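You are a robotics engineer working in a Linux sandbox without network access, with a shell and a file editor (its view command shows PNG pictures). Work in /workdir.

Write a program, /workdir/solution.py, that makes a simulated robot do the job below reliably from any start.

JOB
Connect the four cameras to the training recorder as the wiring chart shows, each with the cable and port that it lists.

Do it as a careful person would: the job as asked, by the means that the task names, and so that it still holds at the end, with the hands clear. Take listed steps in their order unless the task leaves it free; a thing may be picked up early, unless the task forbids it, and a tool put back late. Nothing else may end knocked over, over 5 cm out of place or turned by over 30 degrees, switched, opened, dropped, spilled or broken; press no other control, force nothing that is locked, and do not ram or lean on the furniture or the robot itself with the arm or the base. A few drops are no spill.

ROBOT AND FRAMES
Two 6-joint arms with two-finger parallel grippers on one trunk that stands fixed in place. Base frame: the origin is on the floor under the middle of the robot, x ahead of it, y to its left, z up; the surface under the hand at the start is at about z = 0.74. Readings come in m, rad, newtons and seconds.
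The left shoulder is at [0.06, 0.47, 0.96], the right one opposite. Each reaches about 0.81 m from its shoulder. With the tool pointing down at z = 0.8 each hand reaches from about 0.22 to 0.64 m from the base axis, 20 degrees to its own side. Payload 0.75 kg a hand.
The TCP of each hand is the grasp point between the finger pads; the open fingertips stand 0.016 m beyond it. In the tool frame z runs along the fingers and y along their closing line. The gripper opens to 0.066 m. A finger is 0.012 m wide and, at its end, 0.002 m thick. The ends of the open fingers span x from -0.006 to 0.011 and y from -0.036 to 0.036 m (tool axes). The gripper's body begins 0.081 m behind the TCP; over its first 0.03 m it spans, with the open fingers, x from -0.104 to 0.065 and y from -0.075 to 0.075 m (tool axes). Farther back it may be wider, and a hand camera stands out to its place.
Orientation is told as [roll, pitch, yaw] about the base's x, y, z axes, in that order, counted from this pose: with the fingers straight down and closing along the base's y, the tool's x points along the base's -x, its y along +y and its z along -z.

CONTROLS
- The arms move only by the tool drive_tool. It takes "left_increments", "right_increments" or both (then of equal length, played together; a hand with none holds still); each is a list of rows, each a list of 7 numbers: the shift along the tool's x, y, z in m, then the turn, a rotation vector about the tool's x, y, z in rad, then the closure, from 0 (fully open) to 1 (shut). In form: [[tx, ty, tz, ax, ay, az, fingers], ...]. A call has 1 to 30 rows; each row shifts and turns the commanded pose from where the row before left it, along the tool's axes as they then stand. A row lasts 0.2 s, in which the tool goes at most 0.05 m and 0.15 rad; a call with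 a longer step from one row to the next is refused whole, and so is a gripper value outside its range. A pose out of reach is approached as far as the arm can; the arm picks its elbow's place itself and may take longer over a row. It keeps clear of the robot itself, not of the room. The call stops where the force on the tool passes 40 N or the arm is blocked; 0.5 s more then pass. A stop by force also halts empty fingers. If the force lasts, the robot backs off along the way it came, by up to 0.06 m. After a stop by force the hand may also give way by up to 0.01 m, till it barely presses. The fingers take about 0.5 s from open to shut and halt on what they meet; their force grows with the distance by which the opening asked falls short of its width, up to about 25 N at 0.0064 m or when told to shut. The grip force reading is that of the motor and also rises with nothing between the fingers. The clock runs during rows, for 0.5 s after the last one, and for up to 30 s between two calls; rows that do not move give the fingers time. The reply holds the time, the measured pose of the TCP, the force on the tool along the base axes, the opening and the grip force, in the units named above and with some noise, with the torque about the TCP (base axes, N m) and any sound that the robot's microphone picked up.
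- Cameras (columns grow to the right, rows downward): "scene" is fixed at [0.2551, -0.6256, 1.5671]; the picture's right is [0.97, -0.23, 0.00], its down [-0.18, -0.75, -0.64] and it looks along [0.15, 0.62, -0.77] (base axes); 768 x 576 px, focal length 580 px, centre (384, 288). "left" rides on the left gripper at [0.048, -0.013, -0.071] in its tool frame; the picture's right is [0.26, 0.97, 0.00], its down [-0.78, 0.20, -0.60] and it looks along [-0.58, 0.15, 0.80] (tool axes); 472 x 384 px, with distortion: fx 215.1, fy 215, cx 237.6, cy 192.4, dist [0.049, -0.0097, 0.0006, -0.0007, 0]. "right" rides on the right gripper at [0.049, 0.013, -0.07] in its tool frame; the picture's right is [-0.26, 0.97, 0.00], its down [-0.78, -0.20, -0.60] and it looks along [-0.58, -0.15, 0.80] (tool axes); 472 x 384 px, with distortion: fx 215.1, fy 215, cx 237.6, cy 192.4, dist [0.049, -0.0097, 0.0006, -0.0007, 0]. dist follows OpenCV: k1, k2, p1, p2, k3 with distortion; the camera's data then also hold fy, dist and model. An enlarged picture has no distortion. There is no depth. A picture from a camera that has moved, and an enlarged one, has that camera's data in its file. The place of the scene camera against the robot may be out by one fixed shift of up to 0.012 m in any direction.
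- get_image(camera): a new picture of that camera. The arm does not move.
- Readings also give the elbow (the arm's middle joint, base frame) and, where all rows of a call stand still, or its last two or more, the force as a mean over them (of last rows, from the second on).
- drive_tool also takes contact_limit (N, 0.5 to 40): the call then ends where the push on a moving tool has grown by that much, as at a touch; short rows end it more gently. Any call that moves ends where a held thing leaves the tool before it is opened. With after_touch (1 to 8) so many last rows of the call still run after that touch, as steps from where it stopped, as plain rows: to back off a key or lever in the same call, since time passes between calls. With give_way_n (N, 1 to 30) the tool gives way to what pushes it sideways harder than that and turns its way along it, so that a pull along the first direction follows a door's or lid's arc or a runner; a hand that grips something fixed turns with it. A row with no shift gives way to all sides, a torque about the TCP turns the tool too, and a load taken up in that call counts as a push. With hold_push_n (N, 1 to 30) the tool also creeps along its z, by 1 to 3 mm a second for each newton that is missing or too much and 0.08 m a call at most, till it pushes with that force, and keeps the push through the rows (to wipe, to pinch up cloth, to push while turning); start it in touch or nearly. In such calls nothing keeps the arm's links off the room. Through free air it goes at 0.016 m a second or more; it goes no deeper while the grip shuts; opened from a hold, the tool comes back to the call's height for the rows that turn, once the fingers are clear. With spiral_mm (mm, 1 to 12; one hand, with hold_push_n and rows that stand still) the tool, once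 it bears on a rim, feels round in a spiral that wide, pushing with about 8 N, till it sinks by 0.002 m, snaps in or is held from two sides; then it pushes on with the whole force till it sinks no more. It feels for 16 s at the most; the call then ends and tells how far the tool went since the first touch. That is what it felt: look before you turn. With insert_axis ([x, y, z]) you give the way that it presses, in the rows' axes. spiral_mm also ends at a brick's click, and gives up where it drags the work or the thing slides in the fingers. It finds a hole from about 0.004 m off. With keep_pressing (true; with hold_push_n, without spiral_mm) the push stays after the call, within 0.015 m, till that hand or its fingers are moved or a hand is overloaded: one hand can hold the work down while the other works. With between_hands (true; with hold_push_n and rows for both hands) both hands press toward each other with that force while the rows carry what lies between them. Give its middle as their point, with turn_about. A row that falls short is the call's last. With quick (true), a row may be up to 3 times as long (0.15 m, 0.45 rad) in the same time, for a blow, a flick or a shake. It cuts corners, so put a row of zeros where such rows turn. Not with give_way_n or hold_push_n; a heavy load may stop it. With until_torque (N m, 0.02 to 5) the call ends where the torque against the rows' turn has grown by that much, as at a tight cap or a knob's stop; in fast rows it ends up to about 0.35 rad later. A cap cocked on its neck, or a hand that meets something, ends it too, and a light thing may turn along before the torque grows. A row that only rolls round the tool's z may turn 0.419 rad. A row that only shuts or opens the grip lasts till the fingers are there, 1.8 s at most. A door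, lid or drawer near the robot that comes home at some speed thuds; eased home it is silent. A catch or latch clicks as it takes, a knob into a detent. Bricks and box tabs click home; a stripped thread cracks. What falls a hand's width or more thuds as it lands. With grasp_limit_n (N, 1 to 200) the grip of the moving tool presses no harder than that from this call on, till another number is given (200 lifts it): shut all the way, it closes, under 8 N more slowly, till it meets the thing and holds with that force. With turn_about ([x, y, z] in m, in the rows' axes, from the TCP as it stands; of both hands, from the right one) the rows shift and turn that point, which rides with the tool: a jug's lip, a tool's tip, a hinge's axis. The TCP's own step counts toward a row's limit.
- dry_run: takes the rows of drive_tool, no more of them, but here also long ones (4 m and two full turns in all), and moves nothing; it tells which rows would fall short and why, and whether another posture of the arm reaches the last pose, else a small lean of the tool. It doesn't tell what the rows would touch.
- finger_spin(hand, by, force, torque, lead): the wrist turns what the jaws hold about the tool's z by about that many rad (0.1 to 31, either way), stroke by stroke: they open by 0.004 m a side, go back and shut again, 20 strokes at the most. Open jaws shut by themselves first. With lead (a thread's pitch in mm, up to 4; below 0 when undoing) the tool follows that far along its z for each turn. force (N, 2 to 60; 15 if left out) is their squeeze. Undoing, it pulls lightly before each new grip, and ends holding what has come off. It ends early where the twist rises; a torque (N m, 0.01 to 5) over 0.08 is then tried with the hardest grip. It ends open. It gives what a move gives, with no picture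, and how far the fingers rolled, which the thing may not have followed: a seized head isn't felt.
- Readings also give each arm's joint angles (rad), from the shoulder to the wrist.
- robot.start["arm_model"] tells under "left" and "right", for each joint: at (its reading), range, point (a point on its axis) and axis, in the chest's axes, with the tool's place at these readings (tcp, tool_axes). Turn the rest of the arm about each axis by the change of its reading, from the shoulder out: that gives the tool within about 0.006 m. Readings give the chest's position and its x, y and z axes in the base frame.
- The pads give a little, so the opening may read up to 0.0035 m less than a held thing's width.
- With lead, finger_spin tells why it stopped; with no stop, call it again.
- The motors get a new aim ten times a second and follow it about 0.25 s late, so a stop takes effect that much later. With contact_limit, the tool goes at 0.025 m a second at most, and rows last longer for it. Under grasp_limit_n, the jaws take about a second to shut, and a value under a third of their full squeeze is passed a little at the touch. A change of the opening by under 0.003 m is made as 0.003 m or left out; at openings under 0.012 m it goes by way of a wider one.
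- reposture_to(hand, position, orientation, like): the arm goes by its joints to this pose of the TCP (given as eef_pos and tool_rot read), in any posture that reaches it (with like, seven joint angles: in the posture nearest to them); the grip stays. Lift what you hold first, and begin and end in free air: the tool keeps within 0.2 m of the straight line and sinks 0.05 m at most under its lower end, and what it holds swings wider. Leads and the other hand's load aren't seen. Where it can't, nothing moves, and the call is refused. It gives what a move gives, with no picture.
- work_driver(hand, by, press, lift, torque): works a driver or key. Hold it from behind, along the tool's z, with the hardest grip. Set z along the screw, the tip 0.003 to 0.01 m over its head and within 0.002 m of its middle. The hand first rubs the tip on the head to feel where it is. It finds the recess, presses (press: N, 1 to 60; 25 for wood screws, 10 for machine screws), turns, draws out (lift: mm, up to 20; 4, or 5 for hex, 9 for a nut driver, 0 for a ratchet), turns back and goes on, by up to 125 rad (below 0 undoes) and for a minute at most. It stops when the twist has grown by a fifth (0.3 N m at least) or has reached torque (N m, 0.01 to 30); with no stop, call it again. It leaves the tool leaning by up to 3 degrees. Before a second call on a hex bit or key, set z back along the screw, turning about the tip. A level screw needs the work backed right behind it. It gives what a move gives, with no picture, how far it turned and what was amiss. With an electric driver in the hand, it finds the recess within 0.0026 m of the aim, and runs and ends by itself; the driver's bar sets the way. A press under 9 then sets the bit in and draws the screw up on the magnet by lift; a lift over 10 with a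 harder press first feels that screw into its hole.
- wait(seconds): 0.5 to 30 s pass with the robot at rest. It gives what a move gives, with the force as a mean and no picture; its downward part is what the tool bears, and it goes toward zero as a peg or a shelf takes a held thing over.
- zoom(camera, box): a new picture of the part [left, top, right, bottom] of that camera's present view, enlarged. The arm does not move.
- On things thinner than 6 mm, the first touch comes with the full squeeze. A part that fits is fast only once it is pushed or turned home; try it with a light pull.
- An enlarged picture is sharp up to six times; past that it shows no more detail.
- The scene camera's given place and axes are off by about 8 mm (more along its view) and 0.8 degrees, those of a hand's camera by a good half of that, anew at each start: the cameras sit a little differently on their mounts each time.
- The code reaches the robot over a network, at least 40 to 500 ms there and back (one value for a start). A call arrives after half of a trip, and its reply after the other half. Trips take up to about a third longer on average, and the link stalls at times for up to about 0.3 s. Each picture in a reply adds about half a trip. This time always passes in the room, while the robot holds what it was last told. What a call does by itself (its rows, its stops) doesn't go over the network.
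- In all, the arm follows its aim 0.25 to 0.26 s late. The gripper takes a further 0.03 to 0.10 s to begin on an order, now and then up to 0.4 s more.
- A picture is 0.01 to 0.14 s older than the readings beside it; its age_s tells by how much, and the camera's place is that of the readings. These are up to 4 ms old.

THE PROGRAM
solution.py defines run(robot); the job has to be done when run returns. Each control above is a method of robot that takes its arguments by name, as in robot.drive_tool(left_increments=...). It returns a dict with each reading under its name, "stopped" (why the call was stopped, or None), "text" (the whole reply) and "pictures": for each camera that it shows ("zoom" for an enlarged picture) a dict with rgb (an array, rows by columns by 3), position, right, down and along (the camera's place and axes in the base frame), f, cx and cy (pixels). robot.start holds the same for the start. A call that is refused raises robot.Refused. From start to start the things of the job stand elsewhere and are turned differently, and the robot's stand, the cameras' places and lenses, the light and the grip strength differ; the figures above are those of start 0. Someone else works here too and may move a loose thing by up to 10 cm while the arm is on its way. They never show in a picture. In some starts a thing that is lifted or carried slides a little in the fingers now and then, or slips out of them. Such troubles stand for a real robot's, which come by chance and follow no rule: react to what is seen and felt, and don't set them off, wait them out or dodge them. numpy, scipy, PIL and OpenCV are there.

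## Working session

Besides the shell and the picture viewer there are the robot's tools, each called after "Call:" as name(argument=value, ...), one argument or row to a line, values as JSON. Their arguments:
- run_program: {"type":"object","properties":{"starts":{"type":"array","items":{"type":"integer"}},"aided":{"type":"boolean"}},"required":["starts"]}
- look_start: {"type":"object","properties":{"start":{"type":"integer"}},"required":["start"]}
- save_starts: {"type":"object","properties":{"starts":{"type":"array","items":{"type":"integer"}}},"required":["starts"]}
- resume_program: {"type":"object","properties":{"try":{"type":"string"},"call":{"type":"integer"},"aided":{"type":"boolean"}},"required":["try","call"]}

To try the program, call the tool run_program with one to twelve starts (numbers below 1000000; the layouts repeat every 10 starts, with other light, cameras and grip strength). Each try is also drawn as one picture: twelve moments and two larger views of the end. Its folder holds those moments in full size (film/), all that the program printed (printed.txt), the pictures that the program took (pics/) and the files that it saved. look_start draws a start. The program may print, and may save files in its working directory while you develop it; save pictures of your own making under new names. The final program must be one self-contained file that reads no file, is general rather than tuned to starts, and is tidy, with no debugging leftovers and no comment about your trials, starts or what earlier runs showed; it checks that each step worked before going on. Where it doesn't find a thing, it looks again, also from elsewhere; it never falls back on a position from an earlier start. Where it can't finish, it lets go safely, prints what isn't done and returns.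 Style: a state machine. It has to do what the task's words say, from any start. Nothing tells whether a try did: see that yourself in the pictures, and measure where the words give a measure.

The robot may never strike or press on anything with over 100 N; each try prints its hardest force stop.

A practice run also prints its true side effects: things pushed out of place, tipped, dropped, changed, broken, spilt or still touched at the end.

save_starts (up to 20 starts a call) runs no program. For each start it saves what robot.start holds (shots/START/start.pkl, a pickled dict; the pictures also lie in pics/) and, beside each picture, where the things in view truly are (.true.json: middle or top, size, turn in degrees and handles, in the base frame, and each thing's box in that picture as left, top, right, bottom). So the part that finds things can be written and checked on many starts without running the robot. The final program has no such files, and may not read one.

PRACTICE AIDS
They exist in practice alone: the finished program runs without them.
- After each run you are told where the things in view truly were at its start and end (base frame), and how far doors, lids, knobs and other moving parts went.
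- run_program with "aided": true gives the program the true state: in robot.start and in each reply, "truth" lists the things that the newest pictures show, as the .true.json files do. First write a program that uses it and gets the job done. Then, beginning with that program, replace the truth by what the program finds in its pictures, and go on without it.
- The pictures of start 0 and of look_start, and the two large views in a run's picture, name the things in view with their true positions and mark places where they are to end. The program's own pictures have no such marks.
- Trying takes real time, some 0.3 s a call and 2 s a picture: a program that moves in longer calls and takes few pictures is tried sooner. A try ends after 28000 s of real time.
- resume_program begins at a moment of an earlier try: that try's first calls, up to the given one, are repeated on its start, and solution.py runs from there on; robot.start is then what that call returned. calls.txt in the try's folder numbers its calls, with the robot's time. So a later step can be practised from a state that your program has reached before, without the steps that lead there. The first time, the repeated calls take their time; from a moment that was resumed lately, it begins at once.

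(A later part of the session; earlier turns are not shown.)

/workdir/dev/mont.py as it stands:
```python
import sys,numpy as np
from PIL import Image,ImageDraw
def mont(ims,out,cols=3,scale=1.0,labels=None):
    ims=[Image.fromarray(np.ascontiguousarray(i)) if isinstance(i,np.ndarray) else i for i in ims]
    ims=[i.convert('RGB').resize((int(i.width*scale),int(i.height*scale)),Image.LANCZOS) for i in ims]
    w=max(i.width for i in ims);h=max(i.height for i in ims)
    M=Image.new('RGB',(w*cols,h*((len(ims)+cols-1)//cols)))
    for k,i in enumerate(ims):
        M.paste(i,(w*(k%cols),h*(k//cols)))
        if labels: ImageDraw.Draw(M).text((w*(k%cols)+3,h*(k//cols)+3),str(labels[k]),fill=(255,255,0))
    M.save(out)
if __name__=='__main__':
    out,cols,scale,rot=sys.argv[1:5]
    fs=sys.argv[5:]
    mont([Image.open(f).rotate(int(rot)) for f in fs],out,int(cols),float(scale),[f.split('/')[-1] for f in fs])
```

```bash
cd /workdir; cat src/50_hand.py src/55_plan.py
```

```text
# ---------------------------------------------------------------- hands and what they see

def zoom_box(picture, local, factor):
    """The box that enlarges a camera's view around a point given in its own axes."""
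    size = np.array(picture['rgb'].shape[1::-1])
    middle = local[:2] / max(local[2], 0.01) * picture['f'] + [picture['cx'], picture['cy']]
    corner = np.clip(middle - size / factor / 2, 0, size - size / factor)
    return [float(value) for value in (*corner, *(corner + size / factor))]


class Hand(Arm):
    """An arm with the camera that rides on its gripper."""

    def __init__(self, robot, side, readings):
        super().__init__(robot, side, readings)
        self.lens = robot.start['pictures'][side]
        self.mount = self.pose.inverse @ View(self.lens).camera
        self.offset, self.white = np.zeros(3), np.ones(3)
        self.obstacles = [STAND]

    def can(self, pose, gap=4 * MM, spare=0.0):
        """Whether the tool reaches the pose and stays clear of everything there."""
        return self.chain.posture(pose, spare) is not None and clearance(self.obstacles, pose(GRIPPER)) > gap

    def route(self, start, goal, height):
        """Poses that rise to that height or more, cross over and come down on the goal; None if there are none."""
        for z in max(height, min(start.t[2], goal.t[2])) + np.arange(0, 0.3, 0.025):
            up, over = (pose.shifted(Z * max(0, z - pose.t[2])) for pose in (start, goal))
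            way = self.chain.swing(up, over, 0.035)
            gap = min(0.02, *(clearance(self.obstacles, pose(GRIPPER)) - 2 * MM for pose in (up, over)))
            if all(self.can(pose, gap, -5 * MM) for pose in way):
                rise = start.line_to(up, 0.02, 0.1) if up.t[2] > start.t[2] else []
                fall = over.line_to(goal, 0.02, 0.1) if over.t[2] > goal.t[2] else []
                return rise + way + fall
        return None

    def go(self, goal, height=0.0):
        """Travel to the goal, by way of an easy pose if need be; True if the tool got there."""
        way = self.route(self.pose, goal, height)
        for y, z in ((0.2, 0.86), (0.3, 0.92), (0.15, 1.0)):
            if way is None:
                via = tool_pose([0.35, y * self.sign, z])
                legs = self.route(self.pose, via, height), self.route(via, goal, height)
                way = legs[0] + legs[1] if all(legs) else None
        if way is None: dbg('no route', fmt(self.pose), fmt(goal))  #D
        return way is not None and self.move(way) and self.pose.distance(goal)[0] < 0.02

    def look(self, point, factor):
        """An enlarged picture around a point, with the fingers marked in it."""
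        eye = self.mount @ Pose(self.offset)
        box = zoom_box(self.lens, (self.pose @ eye).inverse(point), factor)
        view = View(self.robot.zoom(camera=self.side, box=box)['pictures']['zoom'], self.white)
        view.tool = view.camera @ self.mount.inverse @ self.chain.twist
        view.camera = view.tool @ eye
        near, far = (view.mask(view.tool(finger_corners(side, self.width - 0.8 * MM, 55 * MM)))
                     for side in (-self.sign, self.sign))
        view.near_finger, view.fingers = grow(near, 2), grow(near | far, 2)
        return view

    def vantage(self, point, distance, slope, heading=0.0, lean=0.0):
        """The tool's pose from which the camera sees a point just clear of the fingertips, along
        a line that rises by slope from straight down and leans toward the arm's own side."""
        tool = tool_pose(np.zeros(3), heading, slope - 13 * DEG)
        tool = tool.shifted(-tool_pose(point, heading, slope).R[:, 2] * distance - tool(self.mount.t))
        return Pose(point, turn(-X * self.sign * lean)) @ tool

    def calibrate(self):
        """Over the bare bench: find where the camera sits against the fingertips, and its tint."""
        view = self.look(self.pose(Z * TIP_Z), 1.6)
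        fits = []
        for guess in np.vstack([np.zeros(3), np.eye(3), -np.eye(3)]) * 5 * MM:
            fits.append(fit_edges(view, finger_model(self.width), view.tool @ Pose(guess),
                                  [6 * MM] * 3 + [1e-4] * 3, (20, 14, 9, 5, 3, 2), view.tool))
        best = max(fits, key=lambda fit: fit.count)
        if best.share < 0.55:
            return False
        self.offset = self.offset + view.camera.R.T @ (view.tool.t - best.pose.t)
        bench = view.rgb[~view.fingers & (view.grey > 80) & (view.rgb.max(2) < 245) & (view.saturation < 0.3)]
        if len(bench) > 1000:
            self.white = self.white * np.median(bench / bench.mean(1, keepdims=True), 0)
        return True


# ---------------------------------------------------------------- the things of the job

COLOUR_NAMES = {'red': 0, 'orange': 25, 'yellow': 55, 'green': 135, 'blue': 215, 'purple': 265, 'pink': 320}


class Socket:
    """A socket that the chart names. Each hand keeps its own measure of where it is."""

    def __init__(self, name, mark, framed, cable):
        self.name, self.mark, self.framed, self.cable = name, mark, framed, cable
        self.rough, self.poses = None, {}
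        self.filled, self.setbacks = False, 0

    def pose_for(self, hand):
        return self.poses.get(hand.side) or next(iter(self.poses.values()), self.rough)

    def boxes(self, hand):
        """The device around the socket."""
        pose = level(np.r_[self.pose_for(hand).t[:2], SOCKET_Z], self.pose_for(hand).heading)
        if self.framed:
            return [(pose, [0, -0.076, -1], [0.2, 0.076, 0.025])]
        return [(pose, [0, -0.049, -1], [0.12, 0.049, 0.039]), (pose, [0.002, -0.04, 0], [0.12, 0.04, 0.09]),
                (pose, [-0.008, -0.036, 0.06], [0.14, 0.036, 0.118])]


class Cable:
    """A row of the chart: a cable, known by its hue, and its two sockets."""

    def __init__(self, row, hues):
        camera, self.hue, port = row
        gaps = wrap(np.array(hues) - self.hue) / 2
        self.hues = (gaps[gaps < -1e-6].max(initial=-35 * DEG), gaps[gaps > 1e-6].min(initial=35 * DEG))
        self.name = min(COLOUR_NAMES, key=lambda name: abs(wrap(COLOUR_NAMES[name] * DEG - self.hue)))
        self.sockets = [Socket(f"the {self.name} cable's camera", camera, False, self),
                        Socket(f"the {self.name} cable's recorder port", port, True, self)]

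    @property
    def open_sockets(self):
        return [socket for socket in self.sockets if socket.poses and not socket.filled]

    def pixels(self, view):
        offset = np.angle(view.chroma * np.exp(-1j * self.hue))
        return view.coloured & (offset > self.hues[0]) & (offset < self.hues[1])


def identify_sockets(view, sockets, faces, reach):
    """Those of the sockets that show near the given faces, each known by its mark: {socket: pose}."""
    found = {}
    for framed in {socket.framed for socket in sockets}:
        places = [place for face in faces for place in match_sockets(view, face, framed, view.fingers, reach, 0.6 * MM)]
        tried = []
        for score, pose in sorted(places, key=lambda place: -place[0]):
            pixel, scale = view.project(pose.t), view.scale(pose.t)
            if any(np.linalg.norm(pixel - other) < 8 * MM * scale for other in tried):
                continue
            tried.append(pixel)
            fit = fit_edges(view, socket_model(framed, view.fingers), pose, [0.04] * 3 + [0.06] * 3, (5, 4, 3, 3, 2, 2))
            if fit.share < 0.6:
                continue
            kin = [socket for socket in sockets if socket.framed == framed]
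            mark = socket_mark(view, fit.pose, framed)
            if mark is not None:
                kin.sort(key=lambda socket: -(socket.mark @ mark))
                if kin[0].mark @ mark > max(0.6, kin[1].mark @ mark + 0.15):
                    found.setdefault(kin[0], fit.pose)
            elif score > 0.85 and not framed:
                for socket in kin:
                    if socket.rough and np.linalg.norm(socket.rough.t - fit.pose.t) < 0.045:
                        found.setdefault(socket, fit.pose)
    return found


# ---------------------------------------------------------------- choosing what to take, and how

SEATED_DEPTH = NOSE_LENGTH
HOVER = 0.11


class Grip:
    """A way to pinch a lying plug: the fingers tilted along it, skewed across it and rolled
    about it. Shutting them squares the plug up."""

    def __init__(self, tilt, skew=0, roll=0):
        self.level, self.square = roll == 0, skew == 0 and roll == 0
        self.R = turn(Z * skew * DEG) @ turn(X * roll * DEG) @ turn(-Y * tilt * DEG) @ FINGERS_DOWN
        self.span = BOOT_WIDTH / np.cos(skew * DEG) + 10 * MM * abs(np.tan(skew * DEG))
        self.cost = abs(tilt - 25) / 12 + (abs(skew) / 18) ** 1.3 + (abs(roll) / 10) ** 1.3
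        self.tool = self.placed(self.span + 10 * MM)
        self.held = self.tool.inverse if self.square else Grip(tilt).held
        self.name = (tilt, skew, roll)  #D

    def placed(self, opening, back=0.0):
        """The tool in the plug's frame, its fingertips just over the bench."""
        tips = np.vstack([finger_corners(side, opening, 0)[:4] for side in (1, -1)]) @ self.R.T
        middle = BOOT_MIDDLE - X * back - tips.mean(0)
        return Pose([middle[0], middle[1], 1.2 * MM - BOOT_HEIGHT / 2 - tips[:, 2].min()], self.R)


GRIPS = sorted((Grip(tilt, skew, roll) for tilt in (25, 32, 40, 17, 8, -5, -20, -35)
                for skew in (0, 15, -15, 30, -30, 42, -42, 54, -54) for roll in (0, 9, -9, 17, -17)),
               key=lambda grip: grip.cost)


def backed(tool, distance):
    return tool @ Pose(-Z * distance)


def at_socket(socket_pose, held, depth, aside=0.0, up=0.0):
    """The tool's pose that puts the held plug's tip that deep into a socket."""
    return socket_pose @ Pose([depth - NOSE_LENGTH, aside, up]) @ held.inverse


def can_insert(hand, socket, held, spare=0.0):
    return hand.side in socket.poses and all(
        hand.can(at_socket(socket.poses[hand.side], held, depth), spare / 2, spare) for depth in (SEATED_DEPTH, -0.04))


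def can_take(hand, plug, grip, spare=0.0):
    return all(hand.can(backed(plug @ grip.tool, distance), 3 * MM + spare, spare) for distance in (0, 0.04, HOVER))


def clutter(view, plug, tool, opening):
    """The share of the fingertips' way to a lying plug that other things cover."""
    others = view.coloured & ~grow(view.mask(*(plug(solid) for solid in (BOOT, CONE, NOSE, STUB))),
                                   1 + 0.7 * MM * view.scale(plug.t))
    reach = opening / 2 + 3.5 * MM
    points = tool(lattice(np.linspace(TIP_FRONT - MM, TIP_BACK + MM, 7), np.linspace(-reach, reach, 25), [TIP_Z]))
    points[:, 2] = plug.t[2] - 2 * MM
    return view.read(others, view.project(points)).mean()


class Sighting:
    """A loose plug as one picture shows it; mate is the cable's other plug, if that shows too."""

    def __init__(self, cable, view, score, pose, mate):
        self.cable, self.view, self.score, self.pose, self.mate = cable, view, score, pose, mate


def loose_plugs(view, hand, cable):
    plugs = find_plugs(view, cable)
    for socket in cable.sockets:
        if socket.filled:
            pose = socket.pose_for(hand)
            seated = view.hit(view.project(pose(X * (SEATED_DEPTH - NOSE_LENGTH))), Z * LYING_Z, Z)
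            doubt = 0.02 + 0.08 * np.linalg.norm(seated - view.camera.t)
            plugs = [(score, plug) for score, plug in plugs if np.linalg.norm(plug.t - seated) > doubt
                     or abs(wrap(plug.heading - pose.heading)) > 40 * DEG]
    plugs = plugs[:len(cable.open_sockets)]
    return [Sighting(cable, view, score, pose, plugs[1 - k][1] if len(plugs) > 1 else None)
            for k, (score, pose) in enumerate(plugs)]


class Pick:
    """A plan to take a plug for a socket; unless it is direct, the plug is only moved to a better place."""

    def __init__(self, sighting, socket, hand, grip, direct):
        self.sighting, self.socket, self.hand, self.grip, self.direct = sighting, socket, hand, grip, direct
        self.plug, self.cable = sighting.pose, sighting.cable
        self.cost = grip.cost + 3 * (not direct) + 2 * socket.setbacks + 8 * max(0, 0.85 - sighting.score)
        self.cost += 10 * clutter(sighting.view, self.plug, self.plug @ grip.tool, grip.span + 10 * MM)
        self.cost -= 25 * self.plug.t[0] + 8 * any(other.filled for other in self.cable.sockets)
        if sighting.mate is not None:
            other, = (s for s in self.cable.sockets if s is not socket)
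            mate_on_left = self.plug.inverse(sighting.mate.t)[1] > 0
            self.cost += 5 * (mate_on_left != (other.pose_for(hand).t[1] > socket.pose_for(hand).t[1]))


def plan_picks(sightings, hands):
    """The ways to go on, the best first."""
    picks = []
    for sighting in sightings:
        for hand in hands:
            grips = list(islice((grip for grip in GRIPS if can_take(hand, sighting.pose, grip)), 8))
            for socket in sighting.cable.open_sockets if grips else []:
                picks.append(Pick(sighting, socket, hand, grips[0], False))
                picks += [Pick(sighting, socket, hand, grip, True) for grip in grips
                          if grip.level and can_insert(hand, socket, grip.held, 3 * MM)]
    return sorted(picks, key=lambda pick: pick.cost)


def lying_about(views, cable):
    """Points on the bench that other cables cover."""
    points = [np.zeros((1, 3))]
    for view in views:
        others = view.coloured & (view.saturation > 0.3) & ~view.fingers & ~cable.pixels(view)
        points.append(view.hit(np.argwhere(others[::3, ::3])[:, ::-1] * 3, Z * LYING_Z, Z))
    return np.vstack(points)


def resting_place(pick, held, hands, views):
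    """Where to lay the held plug so that a hand can take it from there straight to its socket."""
    takers = [(hand, grip) for hand in hands for grip in GRIPS[:4]
              if grip.square and can_insert(hand, pick.socket, grip.held, 4 * MM)]
    others, anchor = cKDTree(lying_about(views, pick.cable)), pick.plug(-X * 0.16)
    places = []
    for x, y, heading in lattice(np.arange(0.27, 0.46, 0.02), np.arange(-0.36, 0.37, 0.02), np.arange(-120, 121, 15)):
        place = level([x, y, LYING_Z], heading * DEG)
        pull = place(-X * 0.05) - anchor
        cost = 10 * np.linalg.norm(place.t - pick.plug.t) + 30 * max(0, 0.11 - np.linalg.norm(pull))
        cost += (wrap(place.heading - np.arctan2(pull[1], pull[0])) / (40 * DEG)) ** 2
        room = others.query(place(lattice([-0.025, -0.01, 0.01], [0], [0])))[0].min()
        places.append((cost + 120 * max(0, 0.04 - room), place))
    for _, place in sorted(places, key=lambda entry: entry[0]):
        tool = place @ held.inverse
        if all(pick.hand.can(tool.shifted(Z * z), 0.012, 4 * MM) for z in (0, 0.06)) and any(
                can_take(hand, place, grip, 0.015) for hand, grip in takers):
            return place
    return None
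```

```bash
cd /workdir; cat src/30_vision.py src/40_models.py
```

```text
# ---------------------------------------------------------------- pictures

def chroma(rgb):
    """Colour as a complex number whose angle is the hue."""
    red, green, blue = np.moveaxis(rgb, -1, 0)
    return (red - (green + blue) / 2) + 0.866j * (green - blue)


class View:
    """An enlarged (so undistorted) picture with its camera's pose."""

    def __init__(self, picture, white=np.ones(3)):
        axes = orthonormal(np.c_[picture['right'], picture['down'], picture['along']])
        self.camera = Pose(picture['position'], axes)
        self.f = picture['f']
        self.centre = np.array([picture['cx'], picture['cy']]) - 0.5
        self.rgb = picture['rgb'].astype(np.float32) / np.float32(white)
        self.grey = self.rgb.mean(2)
        self.size = np.array(self.grey.shape[::-1])
        self.chroma = chroma(self.rgb)
        self.saturation = np.abs(self.chroma) / (self.rgb.max(2) + 20)
        self.coloured = self.saturation > 0.2
        self.fingers = np.zeros(self.grey.shape, bool)
        self.near_finger = self.fingers

    def project(self, points):
        local = self.camera.inverse(points)
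        return local[..., :2] / np.maximum(local[..., 2:], 1e-3) * self.f + self.centre

    def ray(self, pixels):
        flat = (np.asarray(pixels, float) - self.centre) / self.f
        return np.concatenate([flat, np.ones(flat.shape[:-1] + (1,))], -1) @ self.camera.R.T

    def hit(self, pixels, point, normal):
        """Where the pixels' rays meet a plane."""
        rays = self.ray(pixels)
        return self.camera.t + rays * ((point - self.camera.t) @ normal / (rays @ normal))[..., None]

    def scale(self, point):
        """Pixels to a metre at that point."""
        return self.f / max(self.camera.inverse(point)[2], 0.01)

    def inside(self, pixels, margin=3):
        return ((pixels >= margin) & (pixels <= self.size - 1 - margin)).all(-1)

    def mask(self, *solids):
        """The outline of convex solids, each given by its corners."""
        image = np.zeros(self.grey.shape, np.uint8)
        for corners in solids:
            pixels = np.clip(self.project(corners), -4000, 4000)
            cv2.fillConvexPoly(image, cv2.convexHull(np.int32(np.round(pixels))), 1)
        return image > 0

    def read(self, image, pixels, outside=0.0):
        pixels = np.float32(pixels)
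        return map_coordinates(np.float32(image), [pixels[..., 1], pixels[..., 0]], order=1, cval=outside)


def grow(mask, pixels):
    size = 2 * max(1, int(round(pixels))) + 1
    return cv2.dilate(np.uint8(mask), cv2.getStructuringElement(cv2.MORPH_ELLIPSE, (size, size))) > 0


class Edges:
    """Model points where an image should rise along the given picture directions.
    A double edge rises twice, at twin pixels before and after the point."""

    def __init__(self, points, normals, image, least, twin=0.0, either_way=False):
        self.points, self.normals, self.image, self.least = points, normals, image, least
        self.twin, self.either_way = np.broadcast_to(twin, len(points)), either_way

    def search(self, view, pose, reach):
        """The pixels where the edges really are, and which of them were found."""
        pixels, normals = view.project(pose(self.points)), self.normals
        steps = np.arange(-reach - 3, reach + 3.01, 0.5)
        along = normals[:, None, ::-1] * [-1, 1]

        def slope(shift):
            line = pixels[:, None] + normals[:, None] * (steps + shift[:, None])[..., None]
            line = np.clip(line, 1, view.size - 2)
            profile = np.mean([view.read(self.image, line + k * along) for k in (-1, 0, 1)], 0)
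            rise = 2 * gaussian_filter1d(profile, 1.8, axis=1, order=1)
            return np.abs(rise) if self.either_way else np.maximum(rise, 0)

        rise = slope(self.twin)
        if self.twin.any():
            rise = (np.sqrt(rise) + np.sqrt(slope(-self.twin))) ** 2 / 4
        peak = (rise >= np.roll(rise, 1, 1)) & (rise >= np.roll(rise, -1, 1)) & (np.abs(steps) <= reach)
        score = np.where(peak, np.sqrt(rise) * np.exp(-0.4 * (steps / reach) ** 2), 0)
        rows, best = np.arange(len(pixels)), np.clip(score.argmax(1), 1, len(steps) - 2)
        before, top, after = (rise[rows, best + k] for k in (-1, 0, 1))
        offset = steps[best] + 0.25 * np.clip((after - before) / np.maximum(2 * top - before - after, 1e-6), -1, 1)
        return pixels + normals * offset[:, None], peak[rows, best] & (top > self.least)


def straight_edges(view, pose, lines, hidden, spacing=4.0):
    """Points and picture normals along lines given as (start, end, outward direction)."""
    points, tangents, outward = [], [], []
    for start, end, out in lines:
        length = np.linalg.norm(np.diff(view.project(pose([start, end])), axis=0))
        for share in np.linspace(0.12, 0.88, int(np.clip(length / spacing, 3, 30))):
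            points.append(start + (end - start) * share)
            tangents.append(unit(end - start))
            outward.append(out)
    points = np.array(points)
    pixels = view.project(pose(points))
    normals = unit(view.project(pose(points + np.array(tangents) * MM)) - pixels)[:, ::-1] * [-1, 1]
    across = ((view.project(pose(points + np.array(outward) * MM)) - pixels) * normals).sum(1)
    seen = view.inside(pixels) & (view.read(hidden, pixels, 1) < 0.5)
    return points[seen], (normals * np.sign(across)[:, None])[seen], np.abs(across)[seen] / MM


class Fit:
    """A model's pose as fitted to a picture: how many edge points agree, and what share."""

    def __init__(self, pose, count=0, share=0.0):
        self.pose, self.count, self.share = pose, count, share


def fit_edges(view, model, pose, spread, reaches, prior=None):
    """Move the pose until the edges that model(view, pose) gives lie on the picture's.
    spread holds how far (m, rad; own axes) the truth is likely to be from the prior."""
    prior, stiffness, fit = prior or pose, np.diag(1 / np.square(spread)), Fit(pose)
    for reach in reaches:
        groups = [edges for edges in model(view, pose) if len(edges.points)]
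        if not groups:
            return Fit(pose)
        targets, found = map(np.concatenate, zip(*(g.search(view, pose, reach) for g in groups)))
        points = np.concatenate([g.points for g in groups])[found]
        normals, targets = np.concatenate([g.normals for g in groups])[found], targets[found]
        if len(points) < 6:
            return Fit(pose)
        for width in (reach / 1.5, reach / 2.5, reach / 3, reach / 3):
            seen = view.camera.inverse @ pose
            local = seen(points)
            miss = ((targets - local[:, :2] / local[:, 2:] * view.f - view.centre) * normals).sum(1)
            pull = np.c_[normals, -(normals * local[:, :2]).sum(1) / local[:, 2]] * view.f / local[:, 2:] @ seen.R
            J = np.c_[pull, np.cross(points, pull)]
            weights = 1 / (1 + (miss / width) ** 2) ** 2 / max(1.0, width) ** 2
            pose = pose.nudged(np.linalg.solve(J.T * weights @ J + stiffness,
                                               J.T * weights @ miss + stiffness @ pose.step_to(prior)))
        count = int((np.abs(miss) < 1.2).sum())
        fit = Fit(pose, count, count / len(found))
    return fit


# ---------------------------------------------------------------- the fingers as seen

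TIP_FRONT, TIP_BACK, TIP_Z = -2 * MM, 8 * MM, 16 * MM


def finger_corners(side, width, length):
    """A finger's wedge (tool frame): inner front, inner back, outer back and outer
    front corner at its end, then the same that far up."""
    end = np.array([[TIP_FRONT, 0, TIP_Z], [TIP_BACK, 0, TIP_Z],
                    [TIP_BACK, 1.8 * MM, TIP_Z], [TIP_FRONT, 1.8 * MM, TIP_Z]])
    flare = np.array([[-0.331, 0.091, -1], [0.209, 0.091, -1], [0.209, 0.431, -1], [-0.331, 0.431, -1]])
    return (np.vstack([end, end + flare * length]) + Y * width / 2) * [1, side, 1]


def finger_model(width):
    def model(view, tool):
        lines = []
        for side in (1, -1):
            c = finger_corners(side, width, 22 * MM)
            lines += [(c[0], c[4], -X - side * Y), (c[0], c[1], Z - side * Y), (c[2], c[6], X + side * Y)]
        points, normals, _ = straight_edges(view, tool, lines, np.zeros_like(view.fingers))
        return [Edges(points, normals, 80 * np.log(view.grey + 10), 5)]
    return model


# ---------------------------------------------------------------- plugs

# A plug's frame lies where its boot meets its clear nose: x to the nose, z to the latch.
BOOT_LENGTH, BOOT_WIDTH, BOOT_HEIGHT = 23.3 * MM, 13.85 * MM, 11 * MM
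NOSE_LENGTH, CONE_LENGTH = 13.5 * MM, 10 * MM
BOOT_MIDDLE, NOSE_TIP = -X * BOOT_LENGTH / 2, X * NOSE_LENGTH
LYING_Z = TABLE_Z + BOOT_HEIGHT / 2


def plug_solids():
    """Corner points of the boot, the cone behind it, the nose and a stub of cable."""
    signs = np.array([[a, b, c] for a in (1, -1) for b in (1, -1) for c in (1, -1)])
    arc = np.linspace(0, np.pi / 2, 5)
    octant = np.array([[np.cos(e) * np.cos(a), np.cos(e) * np.sin(a), np.sin(e)] for e in arc for a in arc])
    corner = np.array([BOOT_LENGTH, BOOT_WIDTH, BOOT_HEIGHT]) / 2 + (octant - 1) * 2 * MM
    boot = (corner[None] * signs[:, None]).reshape(-1, 3) - X * BOOT_LENGTH / 2
    nose = np.vstack([np.c_[np.full(4, x), signs[:4, 1:] * (np.array([5.87, 4.03]) - cut) * MM]
                      for x, cut in ((0, 0), (NOSE_LENGTH - 0.9 * MM, 0), (NOSE_LENGTH, 0.9))])
    circle = np.linspace(0, 2 * np.pi, 24, endpoint=False)

    def round_part(*rings):
        return np.vstack([np.c_[np.full(24, x), r * np.cos(circle), r * np.sin(circle)] for x, r in rings])

    end = -BOOT_LENGTH - CONE_LENGTH
    return (boot, round_part((-BOOT_LENGTH, 4.78 * MM), (end, 3.4 * MM)), nose,
            round_part((end, 2.7 * MM), (end - 6 * MM, 2.7 * MM)))


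BOOT, CONE, NOSE, STUB = plug_solids()


def silhouette(view, pose, solid, spacing=3.5):
    """Points around a convex solid's outline, with their outward picture normals."""
    pixels = view.project(pose(solid))
    first = cv2.convexHull(np.float32(pixels), clockwise=False, returnPoints=False)[:, 0]
    second = np.roll(first, -1)
    sides = pixels[second] - pixels[first]
    lengths = np.linalg.norm(sides, axis=1) + 1e-9
    starts = np.r_[0, np.cumsum(lengths)]
    marks = np.arange(0, starts[-1], max(spacing, starts[-1] / 200))
    k = np.searchsorted(starts, marks, 'right') - 1
    share = ((marks - starts[k]) / lengths[k])[:, None]
    return solid[first[k]] * (1 - share) + solid[second[k]] * share, unit(sides[k])[:, ::-1] * [1, -1]


def plug_model(cable, hidden, with_nose=True):
    def model(view, pose):
        tint = -np.real(view.chroma * np.exp(-1j * cable.hue))
        boot, cone, nose, stub = (view.mask(pose(solid)) for solid in (BOOT, CONE, NOSE, STUB))
        from_behind = pose.inverse(view.camera.t)[0] < 0
        parts = [(BOOT, cone if from_behind else cone | nose, tint, 4), (CONE, boot | stub, tint, 4)]
        if with_nose:
            parts.append((NOSE, boot | view.fingers, view.grey, 2.5))
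        groups = []
        for solid, others, image, least in parts:
            points, normals = silhouette(view, pose, solid)
            pixels = view.project(pose(points))
            seen = view.inside(pixels) & (view.read(grow(others | hidden, 2), pixels, 1) < 0.5)
            groups.append(Edges(points[seen], normals[seen], image, least, either_way=solid is NOSE))
        return groups
    return model


def plug_evidence(view, cable, hidden):
    """1 where the cable's colour shows, -1 where it does not, less where something may hide it."""
    evidence = np.where(cable.pixels(view), 1.0, np.where(view.coloured, -0.3, -1.0))
    return np.float32(np.where(hidden, 0, evidence))


def match_plug(view, evidence, pose, shift):
    """Slide the plug's outline over the evidence by up to shift (m): the best score
    (1 is perfect) and the pose there."""
    scale = view.scale(pose.t)
    shrink = min(1.0, 1500 / scale)
    solids = [view.project(pose(solid)) * shrink for solid in (BOOT, CONE, STUB, NOSE)]
    rim, slide = max(2, int(3 * MM * scale * shrink)), int(shift * scale * shrink) + 1
    corner = np.floor(np.vstack(solids).min(0)) - rim
    size = np.int32(np.vstack(solids).max(0) - corner) + rim + 2
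    if size.max() > 400:
        return -1.0, pose
    masks = []
    for pixels in solids:
        masks.append(np.zeros(size[::-1], np.uint8))
        cv2.fillConvexPoly(masks[-1], cv2.convexHull(np.int32((pixels - corner) * 16)), 1, shift=4)
    boot, cone, stub, nose = (mask > 0 for mask in masks)
    body = boot | cone | stub
    if pose.inverse(view.camera.t)[0] > 0:
        body &= ~nose
    around = (grow(boot | cone, rim) | nose) & ~body & ~grow(stub, 1)
    template = np.float32(body / max(body.sum(), 1) - around / max(around.sum(), 1)) / 2
    warp = np.c_[np.eye(2) * shrink, slide - corner]
    window = cv2.warpAffine(evidence, warp, tuple(map(int, size + 2 * slide)))
    _, score, _, best = cv2.minMaxLoc(cv2.matchTemplate(window, template, cv2.TM_CCORR))
    return score, pose.shifted(view.camera.R[:, :2] @ (np.array(best) - slide) / (shrink * scale))


def best_heading(view, evidence, middle, headings, shift):
    """The score and pose of the lying plug that best matches around a boot's middle."""
    score, pose = max((match_plug(view, evidence, level(middle, heading) @ Pose(X * BOOT_LENGTH / 2), shift)
                       for heading in headings), key=lambda match: match[0])
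    return score, Pose(view.hit(view.project(pose.t), middle, Z), pose.R)


def find_plugs(view, cable):
    """The lying plugs of a cable, as (score, pose)."""
    evidence = plug_evidence(view, cable, view.fingers)
    coloured = cv2.morphologyEx(np.uint8(evidence > 0), cv2.MORPH_CLOSE, np.ones((3, 3)))
    thickness = cv2.distanceTransform(coloured, cv2.DIST_L2, 5)
    peaks = np.argwhere((thickness > 2.5) & (thickness >= cv2.dilate(thickness, np.ones((7, 7)))))
    tried, plugs = [], []
    for row, column in sorted(peaks, key=lambda peak: -thickness[tuple(peak)]):
        middle = view.hit([column, row], Z * LYING_Z, Z)
        if not 4.5 * MM < thickness[row, column] / view.scale(middle) < 13 * MM or len(tried) > 9:
            continue
        if all(np.linalg.norm(middle - other) > 13 * MM for other in tried):
            tried.append(middle)
            _, pose = best_heading(view, evidence, middle, np.arange(0, 360, 20) * DEG, 7 * MM)
            score, pose = best_heading(view, evidence, pose(BOOT_MIDDLE),
                                       pose.heading + np.arange(-12, 13, 4) * DEG, 3 * MM)
            if score > 0.55:
                plugs.append((score, pose))
    plugs.sort(key=lambda plug: -plug[0])
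    return [(score, pose) for k, (score, pose) in enumerate(plugs)
            if all(np.linalg.norm(pose(BOOT_MIDDLE) - other(BOOT_MIDDLE)) > 12 * MM for _, other in plugs[:k])]


# ---------------------------------------------------------------- sockets

# A socket's frame lies in the middle of its mouth: x into it, z up.
HOLE, RIM, FRAME = np.array([12.9, 9.05]) * MM, 0.84 * MM, np.array([19.7, 18.15]) * MM
SOCKET_Z = TABLE_Z + 32 * MM


def rectangle(size, way=1):
    """The sides of a rectangle around a socket, as lines that face outward (way 1) or inward."""
    w, h = size / 2
    corners = np.array([[0, w, h], [0, -w, h], [0, -w, -h], [0, w, -h]])
    return [(corners[i], corners[(i + 1) % 4], way * out) for i, out in enumerate((Z, -Y, -Z, Y))]


def socket_model(framed, hidden):
    def model(view, pose):
        points, normals, scale = straight_edges(view, pose, rectangle(HOLE + RIM), hidden)
        groups = [Edges(points, normals, view.grey, 2, twin=scale * RIM / 2)]
        if framed:
            points, normals, _ = straight_edges(view, pose, rectangle(FRAME, -1), hidden)
            groups.append(Edges(points, normals, view.grey, 4))
        return groups
    return model


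def face_picture(view, pose, ys, zs, image=None, outside=0.0):
    """The face around a socket seen squarely; rows run down through zs, columns through ys."""
    y, z = np.meshgrid(ys, zs)
    pixels = view.project(pose(np.stack([0 * y, y, z], -1)))
    return view.read(view.grey if image is None else image, pixels, outside)


def masked_match(image, seen, template):
    """Normalised correlation over the seen pixels alone, and the share of the template that they cover."""
    def total(a, b):
        return cv2.matchTemplate(np.float32(a), np.float32(b), cv2.TM_CCORR).astype(float)

    image, ones = (image - image[seen].mean()) * seen if seen.any() else image * 0, np.ones_like(template)
    count = np.maximum(total(seen, ones), 1)
    a, b = total(image, ones), total(seen, template)
    spread = (total(image ** 2, ones) - a ** 2 / count + 4 * count) * (total(seen, template ** 2) - b ** 2 / count)
    match = (total(image, template) - a * b / count) / np.sqrt(np.maximum(spread, 1e-3))
    return match, count / template.size


def match_sockets(view, pose, framed, hidden, reach, pitch=0.3 * MM):
    """Slide a socket's pattern over the face by up to reach (sideways, up and down):
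    the places where it matches as (score, pose), the best first."""
    half = int(12 * MM / pitch)
    ys, zs = (np.arange(half + int(r / pitch), -half - int(r / pitch) - 1, -1) * pitch for r in reach)
    y, z = np.abs(np.meshgrid(*[np.arange(-half, half + 1) * pitch] * 2))

    def within(size):
        return (y < size[0] / 2) & (z < size[1] / 2)

    template = (within(FRAME) | (not framed)) - 0.5 * within(HOLE + 2 * RIM) - 0.5 * within(HOLE)
    match, cover = masked_match(face_picture(view, pose, ys, zs),
                                face_picture(view, pose, ys, zs, hidden, 1) < 0.01, template)
    score = np.float32(match * np.minimum(cover / 0.4, 1))
    peaks = np.argwhere((score > 0.55) & (score >= cv2.dilate(score, np.ones((half, half)))))
    places = [(score[r, c], pose @ Pose([0, ys[c + half], zs[r + half]])) for r, c in peaks]
    return sorted(places, key=lambda place: -place[0])


# ---------------------------------------------------------------- writing

def lettering(ink, rows, columns):
    """The letters whose middles lie within those rows and columns of an ink picture, cut out and
    brought to a standard size; None if there are none or some may be hidden (not a number)."""
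    unknown, zone = np.isnan(ink), np.s_[rows[0]:rows[1], columns[0]:columns[1]]
    if unknown[zone].mean() > 0.5:
        return None
    ground, peak = np.nanpercentile(ink[zone], [40, 98])
    if peak - ground < 25:
        return None
    ink = np.clip(np.nan_to_num((ink - ground) / (peak - ground)), 0, 1)
    _, labels, boxes, middles = cv2.connectedComponentsWithStats(np.uint8(ink > 0.5))
    height = rows[1] - rows[0]
    chosen = [k for k in range(1, len(boxes)) if boxes[k, 3] > 0.4 * height
              and rows[0] < middles[k, 1] < rows[1] and columns[0] < middles[k, 0] < columns[1]]
    if not chosen:
        return None
    letters = np.isin(labels, chosen)
    x, y, w, h = cv2.boundingRect(np.uint8(letters))
    surroundings = np.pad(unknown, ((1, 1), (h // 3, h // 3)))[y:y + h + 2, x:x + w + 2 * (h // 3)]
    if h > 1.5 * height or surroundings.any() or min(x, y, ink.shape[1] - x - w, ink.shape[0] - y - h) == 0:
        return None
    cut = cv2.resize((ink * grow(letters, 1))[y:y + h, x:x + w], (64, 24), interpolation=cv2.INTER_AREA)
    cut = cv2.GaussianBlur(cut, (0, 0), 1.2).ravel()
    return unit(cut - cut.mean())


def socket_mark(view, pose, framed):
    """The number under a recorder's port, or the name over a camera's."""
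    ys, zs = np.arange(120, -120, -1) * 0.4 * MM, (np.arange(40, -40, -1) * 0.4 + (-20 if framed else 25)) * MM
    face = face_picture(view, pose, ys, zs, np.where(view.fingers, np.nan, view.grey), np.nan)
    if framed:
        return lettering(face[14:], (6, 46), (95, 145))
    return lettering(255 - face, (15, 65), (15, 225))


def chart_rows(view):
    """The chart's rows as (camera's name, cable's hue, port's number), found by their coloured
    bars, and the angles by which those seem to slant."""
    wall, marks = Pose(view.camera.t + X * 0.4), np.arange(420, -420, -1) * MM
    channels = [face_picture(view, wall, marks, marks, np.where(view.fingers, np.nan, view.rgb[..., k]), np.nan)
                for k in range(3)]
    rgb = np.dstack(channels)
    colour = np.nan_to_num(np.ptp(rgb / np.nanmedian(rgb / rgb.mean(2, keepdims=True), (0, 1)), axis=2))
    strong = np.uint8(colour > 0.25 * (np.nan_to_num(rgb.max(2)) + 20))
    rows, slants = [], []
    for outline in cv2.findContours(cv2.morphologyEx(strong, cv2.MORPH_CLOSE, np.ones((1, 21))),
                                    cv2.RETR_LIST, cv2.CHAIN_APPROX_SIMPLE)[0]:
        middle, (length, height), angle = cv2.minAreaRect(outline)
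        if length < height:
            length, height, angle = height, length, angle - 90
        if length < 80 or not 3.5 < length / height < 10 or cv2.contourArea(outline) < 0.65 * length * height:
            continue
        slants.append(wrap(2 * angle * DEG) / 2)
        axes = turn(Z * slants[-1])[:2, :2] * [length / 160, height / 28]
        strip = cv2.warpAffine(rgb, np.c_[axes, middle - axes @ [220, 32]], (440, 64),
                               flags=cv2.INTER_LINEAR | cv2.WARP_INVERSE_MAP, borderValue=(np.nan,) * 3)
        paper = np.nanpercentile(strip[:, 305:330], 75, axis=(0, 1))
        ink = 255 - 255 * strip.max(2) / paper.max()
        name, number = lettering(ink[:, :138], (16, 48), (25, 135)), lettering(ink[:, 302:], (14, 50), (10, 90))
        if name is not None and number is not None:
            rows.append((name, np.angle(np.nanmean(chroma(strip[20:44, 145:295] / paper))), number))
    return rows, slants
```

```bash
cd /workdir; cat dev/xcommon.py dev/logwrap.py dev/ev.sh; cat dev/lib.py | head -60; ls runs | tail -12; nproc; free -g | head -2
```

```text
def overlay(view,name,plugs=(),socket=None,S=1.5):
    im=cv2.resize(np.uint8(np.clip(view.rgb,0,255)),None,fx=S,fy=S,interpolation=cv2.INTER_CUBIC)
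    px=lambda P:np.int32(((view.project(P)+0.5)*S-0.5)*16)
    for plug in plugs:
        for s in(BOOT,CONE,NOSE): cv2.polylines(im,[cv2.convexHull(px(plug(s)))],True,(0,0,255),1,cv2.LINE_AA,4)
    if socket is not None:
        for sz in(HOLE,HOLE+2*RIM): cv2.polylines(im,[px(socket(np.array([l[0] for l in rectangle(sz)])))],True,(255,0,0),1,cv2.LINE_AA,4)
    cv2.imwrite(name+'.jpg',im[::-1,::-1,::-1])
def fmt(p): return f'{np.round(p.t*1e3,1)} ypr {np.round(Rotation.from_matrix(p.R).as_euler("ZYX",degrees=True),1)}'


# ---- development wrapper
import pickle as _pk, time as _tm, io as _io, glob as _gl, copy as _cp, os as _os
np.set_printoptions(precision=3,suppress=True,linewidth=250,legacy='1.25')
class _Log:
    def __init__(s,r): s.r=r; s.start=r.start; s.Refused=r.Refused; s.log=[]; s.base=0; s.snaps={}
    def __getattr__(s,n):
        if n.startswith('__'): raise AttributeError(n)
        f=getattr(s.r,n)
        def g(**k):
            try: o=f(**k)
            except s.Refused as e:
                dbg('REFUSED',n,e); raise
            q={a:b for a,b in o.items() if a not in('pictures','text')}
            q['pictures']={c:{**p,'rgb':cv2.imencode('.png',p['rgb'])[1].tobytes()} for c,p in o.get('pictures',{}).items()}
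            s.log.append((n,'',k,q))
            if o.get('stopped'): dbg('   [stopped]',o['stopped'][:150])
            for l in o.get('text','').split('\n'):
                if any(w in l for w in('sound','heard','click','thud','microphone','short')): dbg('   [text]',l[:200])
            return o
        return g
_LOG=None
def _n(): return _LOG.base+len(_LOG.log) if _LOG else 0
def dbg(*a):
    with open('dbg.txt','a') as f: print(f'[{_n()}]',*a,file=f)
def say(*a): dbg('##',*a)
def shot(view,name,*plugs,socket=None):
    _os.makedirs('v',exist_ok=True); overlay(view,f'v/{_n():04d}_{name}',plugs,socket)
def checkpoint(job,state):
    dbg('--',state.__name__,'t',round(job.hand.readings['time_s']),'cpu',round(_tm.process_time()))
    if state.__name__ in('survey','inspect'):
        keep=job.views,job.pick; job.views,job.pick=[],None
        for h in job.hands: h.robot=None
        rd=job.hand.readings; rd.pop('pictures',None)
        _LOG.snaps[_n()]=(state.__name__,_flat(job))
        for h in job.hands: h.robot=_LOG
        job.views,job.pick=keep
class _P(_pk.Pickler):
    def persistent_id(s,o): return o.__name__ if isinstance(o,type) and o.__name__ in globals() and globals()[o.__name__] is o and o.__module__==Job.__module__ else None
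    def reducer_override(s,o):
        if type(o).__module__==Job.__module__ and not isinstance(o,type): return (object.__new__,(type(o),),o.__dict__)
        return NotImplemented
class _U(_pk.Unpickler):
    def persistent_load(s,n): return globals()[n]
def _flat(o):
    b=_io.BytesIO(); _P(b).dump(o); return b.getvalue()
_run=run
def run(robot):
    global _LOG
    _LOG=r=_Log(robot)
    try:
        if 'RESUME' in globals():
            start,log,snaps=_pk.load(open(_gl.glob(f'/workdir/runs/{RESUME[0]}*')[0]+'/log.pkl','rb'))
            r.start=start; r.base=RESUME[1]; name,flat=snaps[RESUME[1]]
            job=Job(r); old=_U(_io.BytesIO(flat)).load(); job.__dict__.update(old.__dict__)
            for h in job.hands: h.robot=r
            job.note_devices()
            state=getattr(job,name)
            if 'resumed' in globals(): state=resumed(job) or None
            while state:
                checkpoint(job,state); state=state()
        else: _run(r)
    finally: _pk.dump((r.start,r.log,r.snaps),open('log.pkl','wb'))
#!/bin/bash
# key events of the runs matching the prefix
for d in /workdir/runs/$1*; do echo "== $(basename $d) $(grep -- '-- ' $d/dbg.txt | tail -1) | $(tail -n 4 $d/printed.txt | tr '\n' ' ' | cut -c1-400)"; grep -E "${2:-##|stopped|no route|REFUSED}" $d/dbg.txt | sed "s/## //; s/  */ /g; s/\[ /[/g; s/the //g; s/ cable's//; s/recorder //" | cut -c1-${3:-130}; done
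import pickle,glob,sys,os,json
import numpy as np,cv2
np.set_printoptions(precision=1,suppress=True,linewidth=220)
src=''.join(open(f).read() for f in sorted(glob.glob('/workdir/src/*.py')))
exec(compile(src,'src','exec'),globals())
exec(open('/workdir/dev/xcommon.py').read(),globals())
sys.path.insert(0,'/workdir/dev')
from mont import mont
def load(run):
    d=glob.glob(f'/workdir/runs/{run}*')[0]
    return pickle.load(open(d+"/log.pkl","rb"))[:2]
def pic(reply,cam='zoom'):
    p=dict(reply['pictures'][cam])
    if isinstance(p['rgb'],bytes): p['rgb']=cv2.imdecode(np.frombuffer(p['rgb'],np.uint8),1)
    return p
def views(run):
    """(index, side, View with fingers/tool) for each zoom of a run; calibrations are redone."""
    start,log=load(run); rd=dict(start)
    class Rb:
        def zoom(s,camera,box): return {'pictures':{'zoom':pic(s.e[3])}}
    rb=Rb(); rb.start=start; H={s:Hand(rb,s,rd) for s in('left','right')}; done=set(); out=[]
    for i,e in enumerate(log):
        if e[1]: continue
        if e[0]=='zoom' and e[2]['camera']!='scene':
            rb.e=e; h=H[e[2]['camera']]
            if h.side not in done:
                if h.calibrate(): done.add(h.side)
            out.append((i+1,h.side,(lambda h=h,e=e,r=dict(rd),o=h.offset,w=h.white:_look(rb,h,e,r,o,w))))
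        elif e[0]!='dry_run': rd.update(e[3])
    return out,H
def _look(rb,h,e,r,o,w):
    rb.e=e; h.readings=r; h.offset,h.white=o,w
    return h.look(np.array([.4,0,.75]),2)
dbg=say=shot=checkpoint=lambda *a,**k:None
019_start1
020_start1
021_start11
021_start22
021_start35
022_start0
023_start0
024_start0
025_start0
026_start0
027_start0
027_start15
2
               total        used        free      shared  buff/cache   available
Mem:               3           0           3           0           0           3
```

```bash
cd /workdir; grep -n "seat\|enter\|##\|stopped" runs/027_start0/dbg.txt | head -110 | cut -c1-190
```

```text
29:[49] ## pick the green cable's recorder port right (25, 0, 0) direct [ 0.409 -0.05 ] 88 -10.2
44:[66] -- enter t 100 cpu 6
45:[71] enter [-2.8 -0.   5.3] [ 1.4 -1.6  2.7] [ 3.3 -0.6  4. ] [3.1 1.9 1. ] [ 5.9 -0.3 -1.2]
46:[71] -- seat t 110 cpu 6
47:[72] seat 5 [ 8.6 -0.3 -1.2] [-17.9, -22.0, 3.1]
48:[73] seat 6 [10.2 -0.4 -1.2] [-20.2, -20.5, 3.8]
49:[74] seat 7 [11.  -0.3 -1. ] [-17.7, -13.9, 5.1]
50:[75] seat 12 [11.1 -0.4 -0.9] [-24.0, -17.0, 2.3]
51:[76]    [stopped] stopped in row 3 (right hand): the force on the tool passed its limit at 40 N (the readings are from after the stop); the commanded pose is now the me
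52:[76] seat 17 [13.9 -0.1 -0.8] [-0.3, 0.8, -0.8]
54:[76] ## not home [13.9 -0.1 -0.8]
56:[81]    [stopped] stopped in row 5 (right hand): the force on the tool passed its limit at 40 N (the readings are from after the stop); the commanded pose is now the me
58:[82]    [stopped] stopped in row 5 (right hand): the force on the tool passed its limit at 40 N (the readings are from after the stop); the commanded pose is now the me
60:[82] ## lay down [370.  -40.  745.5] ypr [90.  0.  0.]
61:[83]    [stopped] stopped in row 5 (right hand): the force on the tool passed its limit at 40 N (the readings are from after the stop); the commanded pose is now the me
67:[92] ## pick the green cable's camera left (25, -15, 0) direct [0.34  0.063] 76 -7.7
82:[109] -- enter t 159 cpu 8
83:[113] enter [-4.3  1.7  4.6] [ 0.1 -1.4  2.3] [ 0.2 -1.3  2.4] [ 1.9  0.6 -0. ]
84:[113] -- seat t 166 cpu 8
85:[114] seat 5 [ 4.5  0.6 -0.2] [-14.3, 8.8, 2.1]
86:[115] seat 6 [7.2 0.6 0.2] [-15.8, 10.0, 2.2]
87:[116] seat 7 [8.1 0.4 0.1] [-21.6, 11.9, 5.3]
88:[117] seat 12 [ 9.8  0.5 -0.1] [-25.1, 11.3, 2.7]
90:[118] seat 13 [12.9  0.8 -0.1] [-21.3, 8.0, 2.3]
92:[119] ## home the green cable's camera [13.8  0.4  0.1] face 0.2
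107:[150] ## pick the red cable's camera left (25, 0, 0) direct [0.302 0.109] -108 -7.6
122:[166] -- enter t 241 cpu 11
123:[171] enter [-2.7 -1.7  3.6] [ 0.8 -0.1  3.6] [ 0.9 -0.1  3.4] [1.4 0.4 1. ] [4.  0.6 0.2]
124:[171] -- seat t 250 cpu 11
125:[172] seat 5 [6.4 1.  1. ] [-11.8, 1.7, 3.4]
126:[173] seat 6 [8.4 1.4 0.7] [-14.6, 3.5, 1.7]
127:[174] seat 7 [10.6  1.3  0.8] [-17.5, 5.5, 3.7]
129:[175] seat 8 [13.9  1.7  0.8] [-17.9, 5.1, 4.1]
131:[176] ## home the red cable's camera [14.4  1.6  0.6] face 0.9
141:[195] ## pick the red cable's recorder port left (25, 0, 0) relay [0.314 0.209] -88 -12.8
152:[206] ## lay down [350.  -60.  745.5] ypr [-75.   0.   0.]
168:[239] ## pick the red cable's recorder port right (17, 0, 0) direct [ 0.363 -0.064] -72 -16.4
183:[257] -- enter t 374 cpu 16
184:[262] enter [-3.9  0.6  1.7] [0.4 0.5 3.2] [ 1.7 -0.4  3.5] [2.6 1.1 0.4] [ 5.  -0.1 -0.9]
185:[262] -- seat t 383 cpu 16
186:[263] seat 5 [ 6.9 -0.1 -0.9] [-15.1, -13.2, 0.6]
187:[264] seat 6 [ 8.9 -0.4 -1.1] [-17.7, -14.4, 1.4]
188:[265] seat 7 [ 9.1 -0.5 -1. ] [-21.3, -16.2, 1.9]
189:[266] seat 12 [11.   0.1 -0.7] [-24.4, -15.6, 0.0]
191:[267] seat 13 [14.   0.  -0.6] [-19.2, -10.1, 0.1]
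193:[268] ## home the red cable's recorder port [14.6  0.  -0.8] face 1.7
208:[297] ## pick the purple cable's recorder port right (25, 0, 0) direct [ 0.25  -0.061] 100 -5.5
224:[315] -- enter t 454 cpu 19
225:[320] enter [-3.7 -0.5  3.6] [ 1.1 -0.2  3.4] [ 1.4 -0.2  3.4] [2.3 1.1 1. ] [ 4.4 -0.  -0. ]
226:[320] -- seat t 464 cpu 19
227:[321] seat 5 [ 8.1  0.  -0.1] [-15.7, -15.8, 1.4]
228:[322] seat 6 [9.7 0.1 0.1] [-18.7, -18.0, 1.6]
229:[323] seat 7 [12.4  0.6 -0.1] [-19.0, -17.8, 4.4]
231:[324] seat 8 [15.2  0.4  0. ] [-18.4, -11.5, 4.6]
233:[325] ## home the purple cable's recorder port [15.1  0.4 -0. ] face 1.4
248:[354] ## pick the purple cable's camera right (25, 0, 0) relay [0.276 0.035] 112 -11.6
259:[366] ## lay down None
275:[396] ## pick the purple cable's camera right (25, 0, 0) relay [0.284 0.043] 108 -12.1
286:[408] ## lay down None
302:[438] ## pick the purple cable's camera right (25, 0, 0) relay [0.285 0.05 ] 108 -12.1
313:[450] ## lay down None
329:[480] ## pick the purple cable's camera right (25, 0, 0) relay [0.291 0.078] 100 -11.3
340:[492] ## lay down None
356:[522] ## pick the purple cable's camera right (25, 0, 0) relay [0.299 0.061] 100 -11.8
367:[533] ## lay down None
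383:[563] ## pick the purple cable's camera right (25, 0, 0) relay [0.302 0.063] 100 -12.1
394:[574] ## lay down None
410:[604] ## pick the purple cable's camera right (25, 0, 0) relay [0.301 0.062] 100 -12.1
421:[616] ## lay down None
437:[646] ## pick the purple cable's camera right (25, 0, 0) relay [0.304 0.065] 96 -12.5
448:[658] ## lay down None
464:[688] ## pick the purple cable's camera right (25, 0, 0) relay [0.305 0.067] 96 -12.4
475:[701] ## lay down None
491:[731] ## pick the purple cable's camera right (25, 0, 0) relay [0.306 0.07 ] 96 -11.9
503:[743] ## lay down None
519:[774] ## pick the purple cable's camera left (25, 0, 0) relay [0.305 0.099] 92 -12.6
530:[786] ## lay down None
546:[817] ## pick the purple cable's camera right (25, 0, 0) relay [0.311 0.082] 92 -12.8
557:[830] ## lay down None
573:[861] ## pick the purple cable's camera left (25, 0, 0) relay [0.316 0.09 ] 88 -12.9
584:[874] ## lay down None
600:[906] ## pick the purple cable's camera left (25, 0, 0) relay [0.315 0.091] 88 -12.9
611:[919] ## lay down None
627:[951] ## pick the purple cable's camera left (25, 0, 0) relay [0.319 0.093] 88 -13.0
638:[962] ## lay down None
649:[982] ## pick the purple cable's camera left (25, 0, 0) relay [0.319 0.094] 88 -13.0
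660:[993] ## lay down None
676:[1025] ## pick the purple cable's camera left (25, 0, 0) relay [0.322 0.094] 88 -13.0
687:[1037] ## lay down None
703:[1069] ## pick the purple cable's camera left (25, 0, 0) relay [0.322 0.096] 88 -13.0
714:[1082] ## lay down None
725:[1102] ## pick the purple cable's camera left (25, 0, 0) relay [0.322 0.098] 88 -13.1
736:[1114] ## lay down None
752:[1146] ## pick the purple cable's camera left (25, 0, 0) relay [0.325 0.098] 84 -13.1
763:[1157] ## lay down None
774:[1177] ## pick the purple cable's camera left (25, 0, 0) relay [0.327 0.099] 84 -13.2
785:[1188] ## lay down None
801:[1220] ## pick the purple cable's camera left (25, 0, 0) relay [0.327 0.1  ] 84 -13.2
812:[1232] ## lay down None
828:[1264] ## pick the purple cable's camera left (25, 0, 0) relay [0.326 0.103] 84 -13.1
839:[1275] ## lay down None
855:[1307] ## pick the purple cable's camera left (25, 0, 0) relay [0.326 0.104] 84 -13.1
866:[1319] ## lay down None
882:[1351] ## pick the purple cable's camera left (25, 0, 0) relay [0.327 0.105] 84 -13.2
893:[1363] ## lay down None
909:[1395] ## pick the purple cable's camera left (25, 0, 0) relay [0.334 0.112] 80 -13.3
920:[1407] ## lay down None
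936:[1439] ## pick the purple cable's camera left (25, 0, 0) relay [0.335 0.113] 80 -13.4
947:[1450] ## lay down None
958:[1470] ## pick the purple cable's camera left (25, 0, 0) relay [0.335 0.107] 80 -13.4
```

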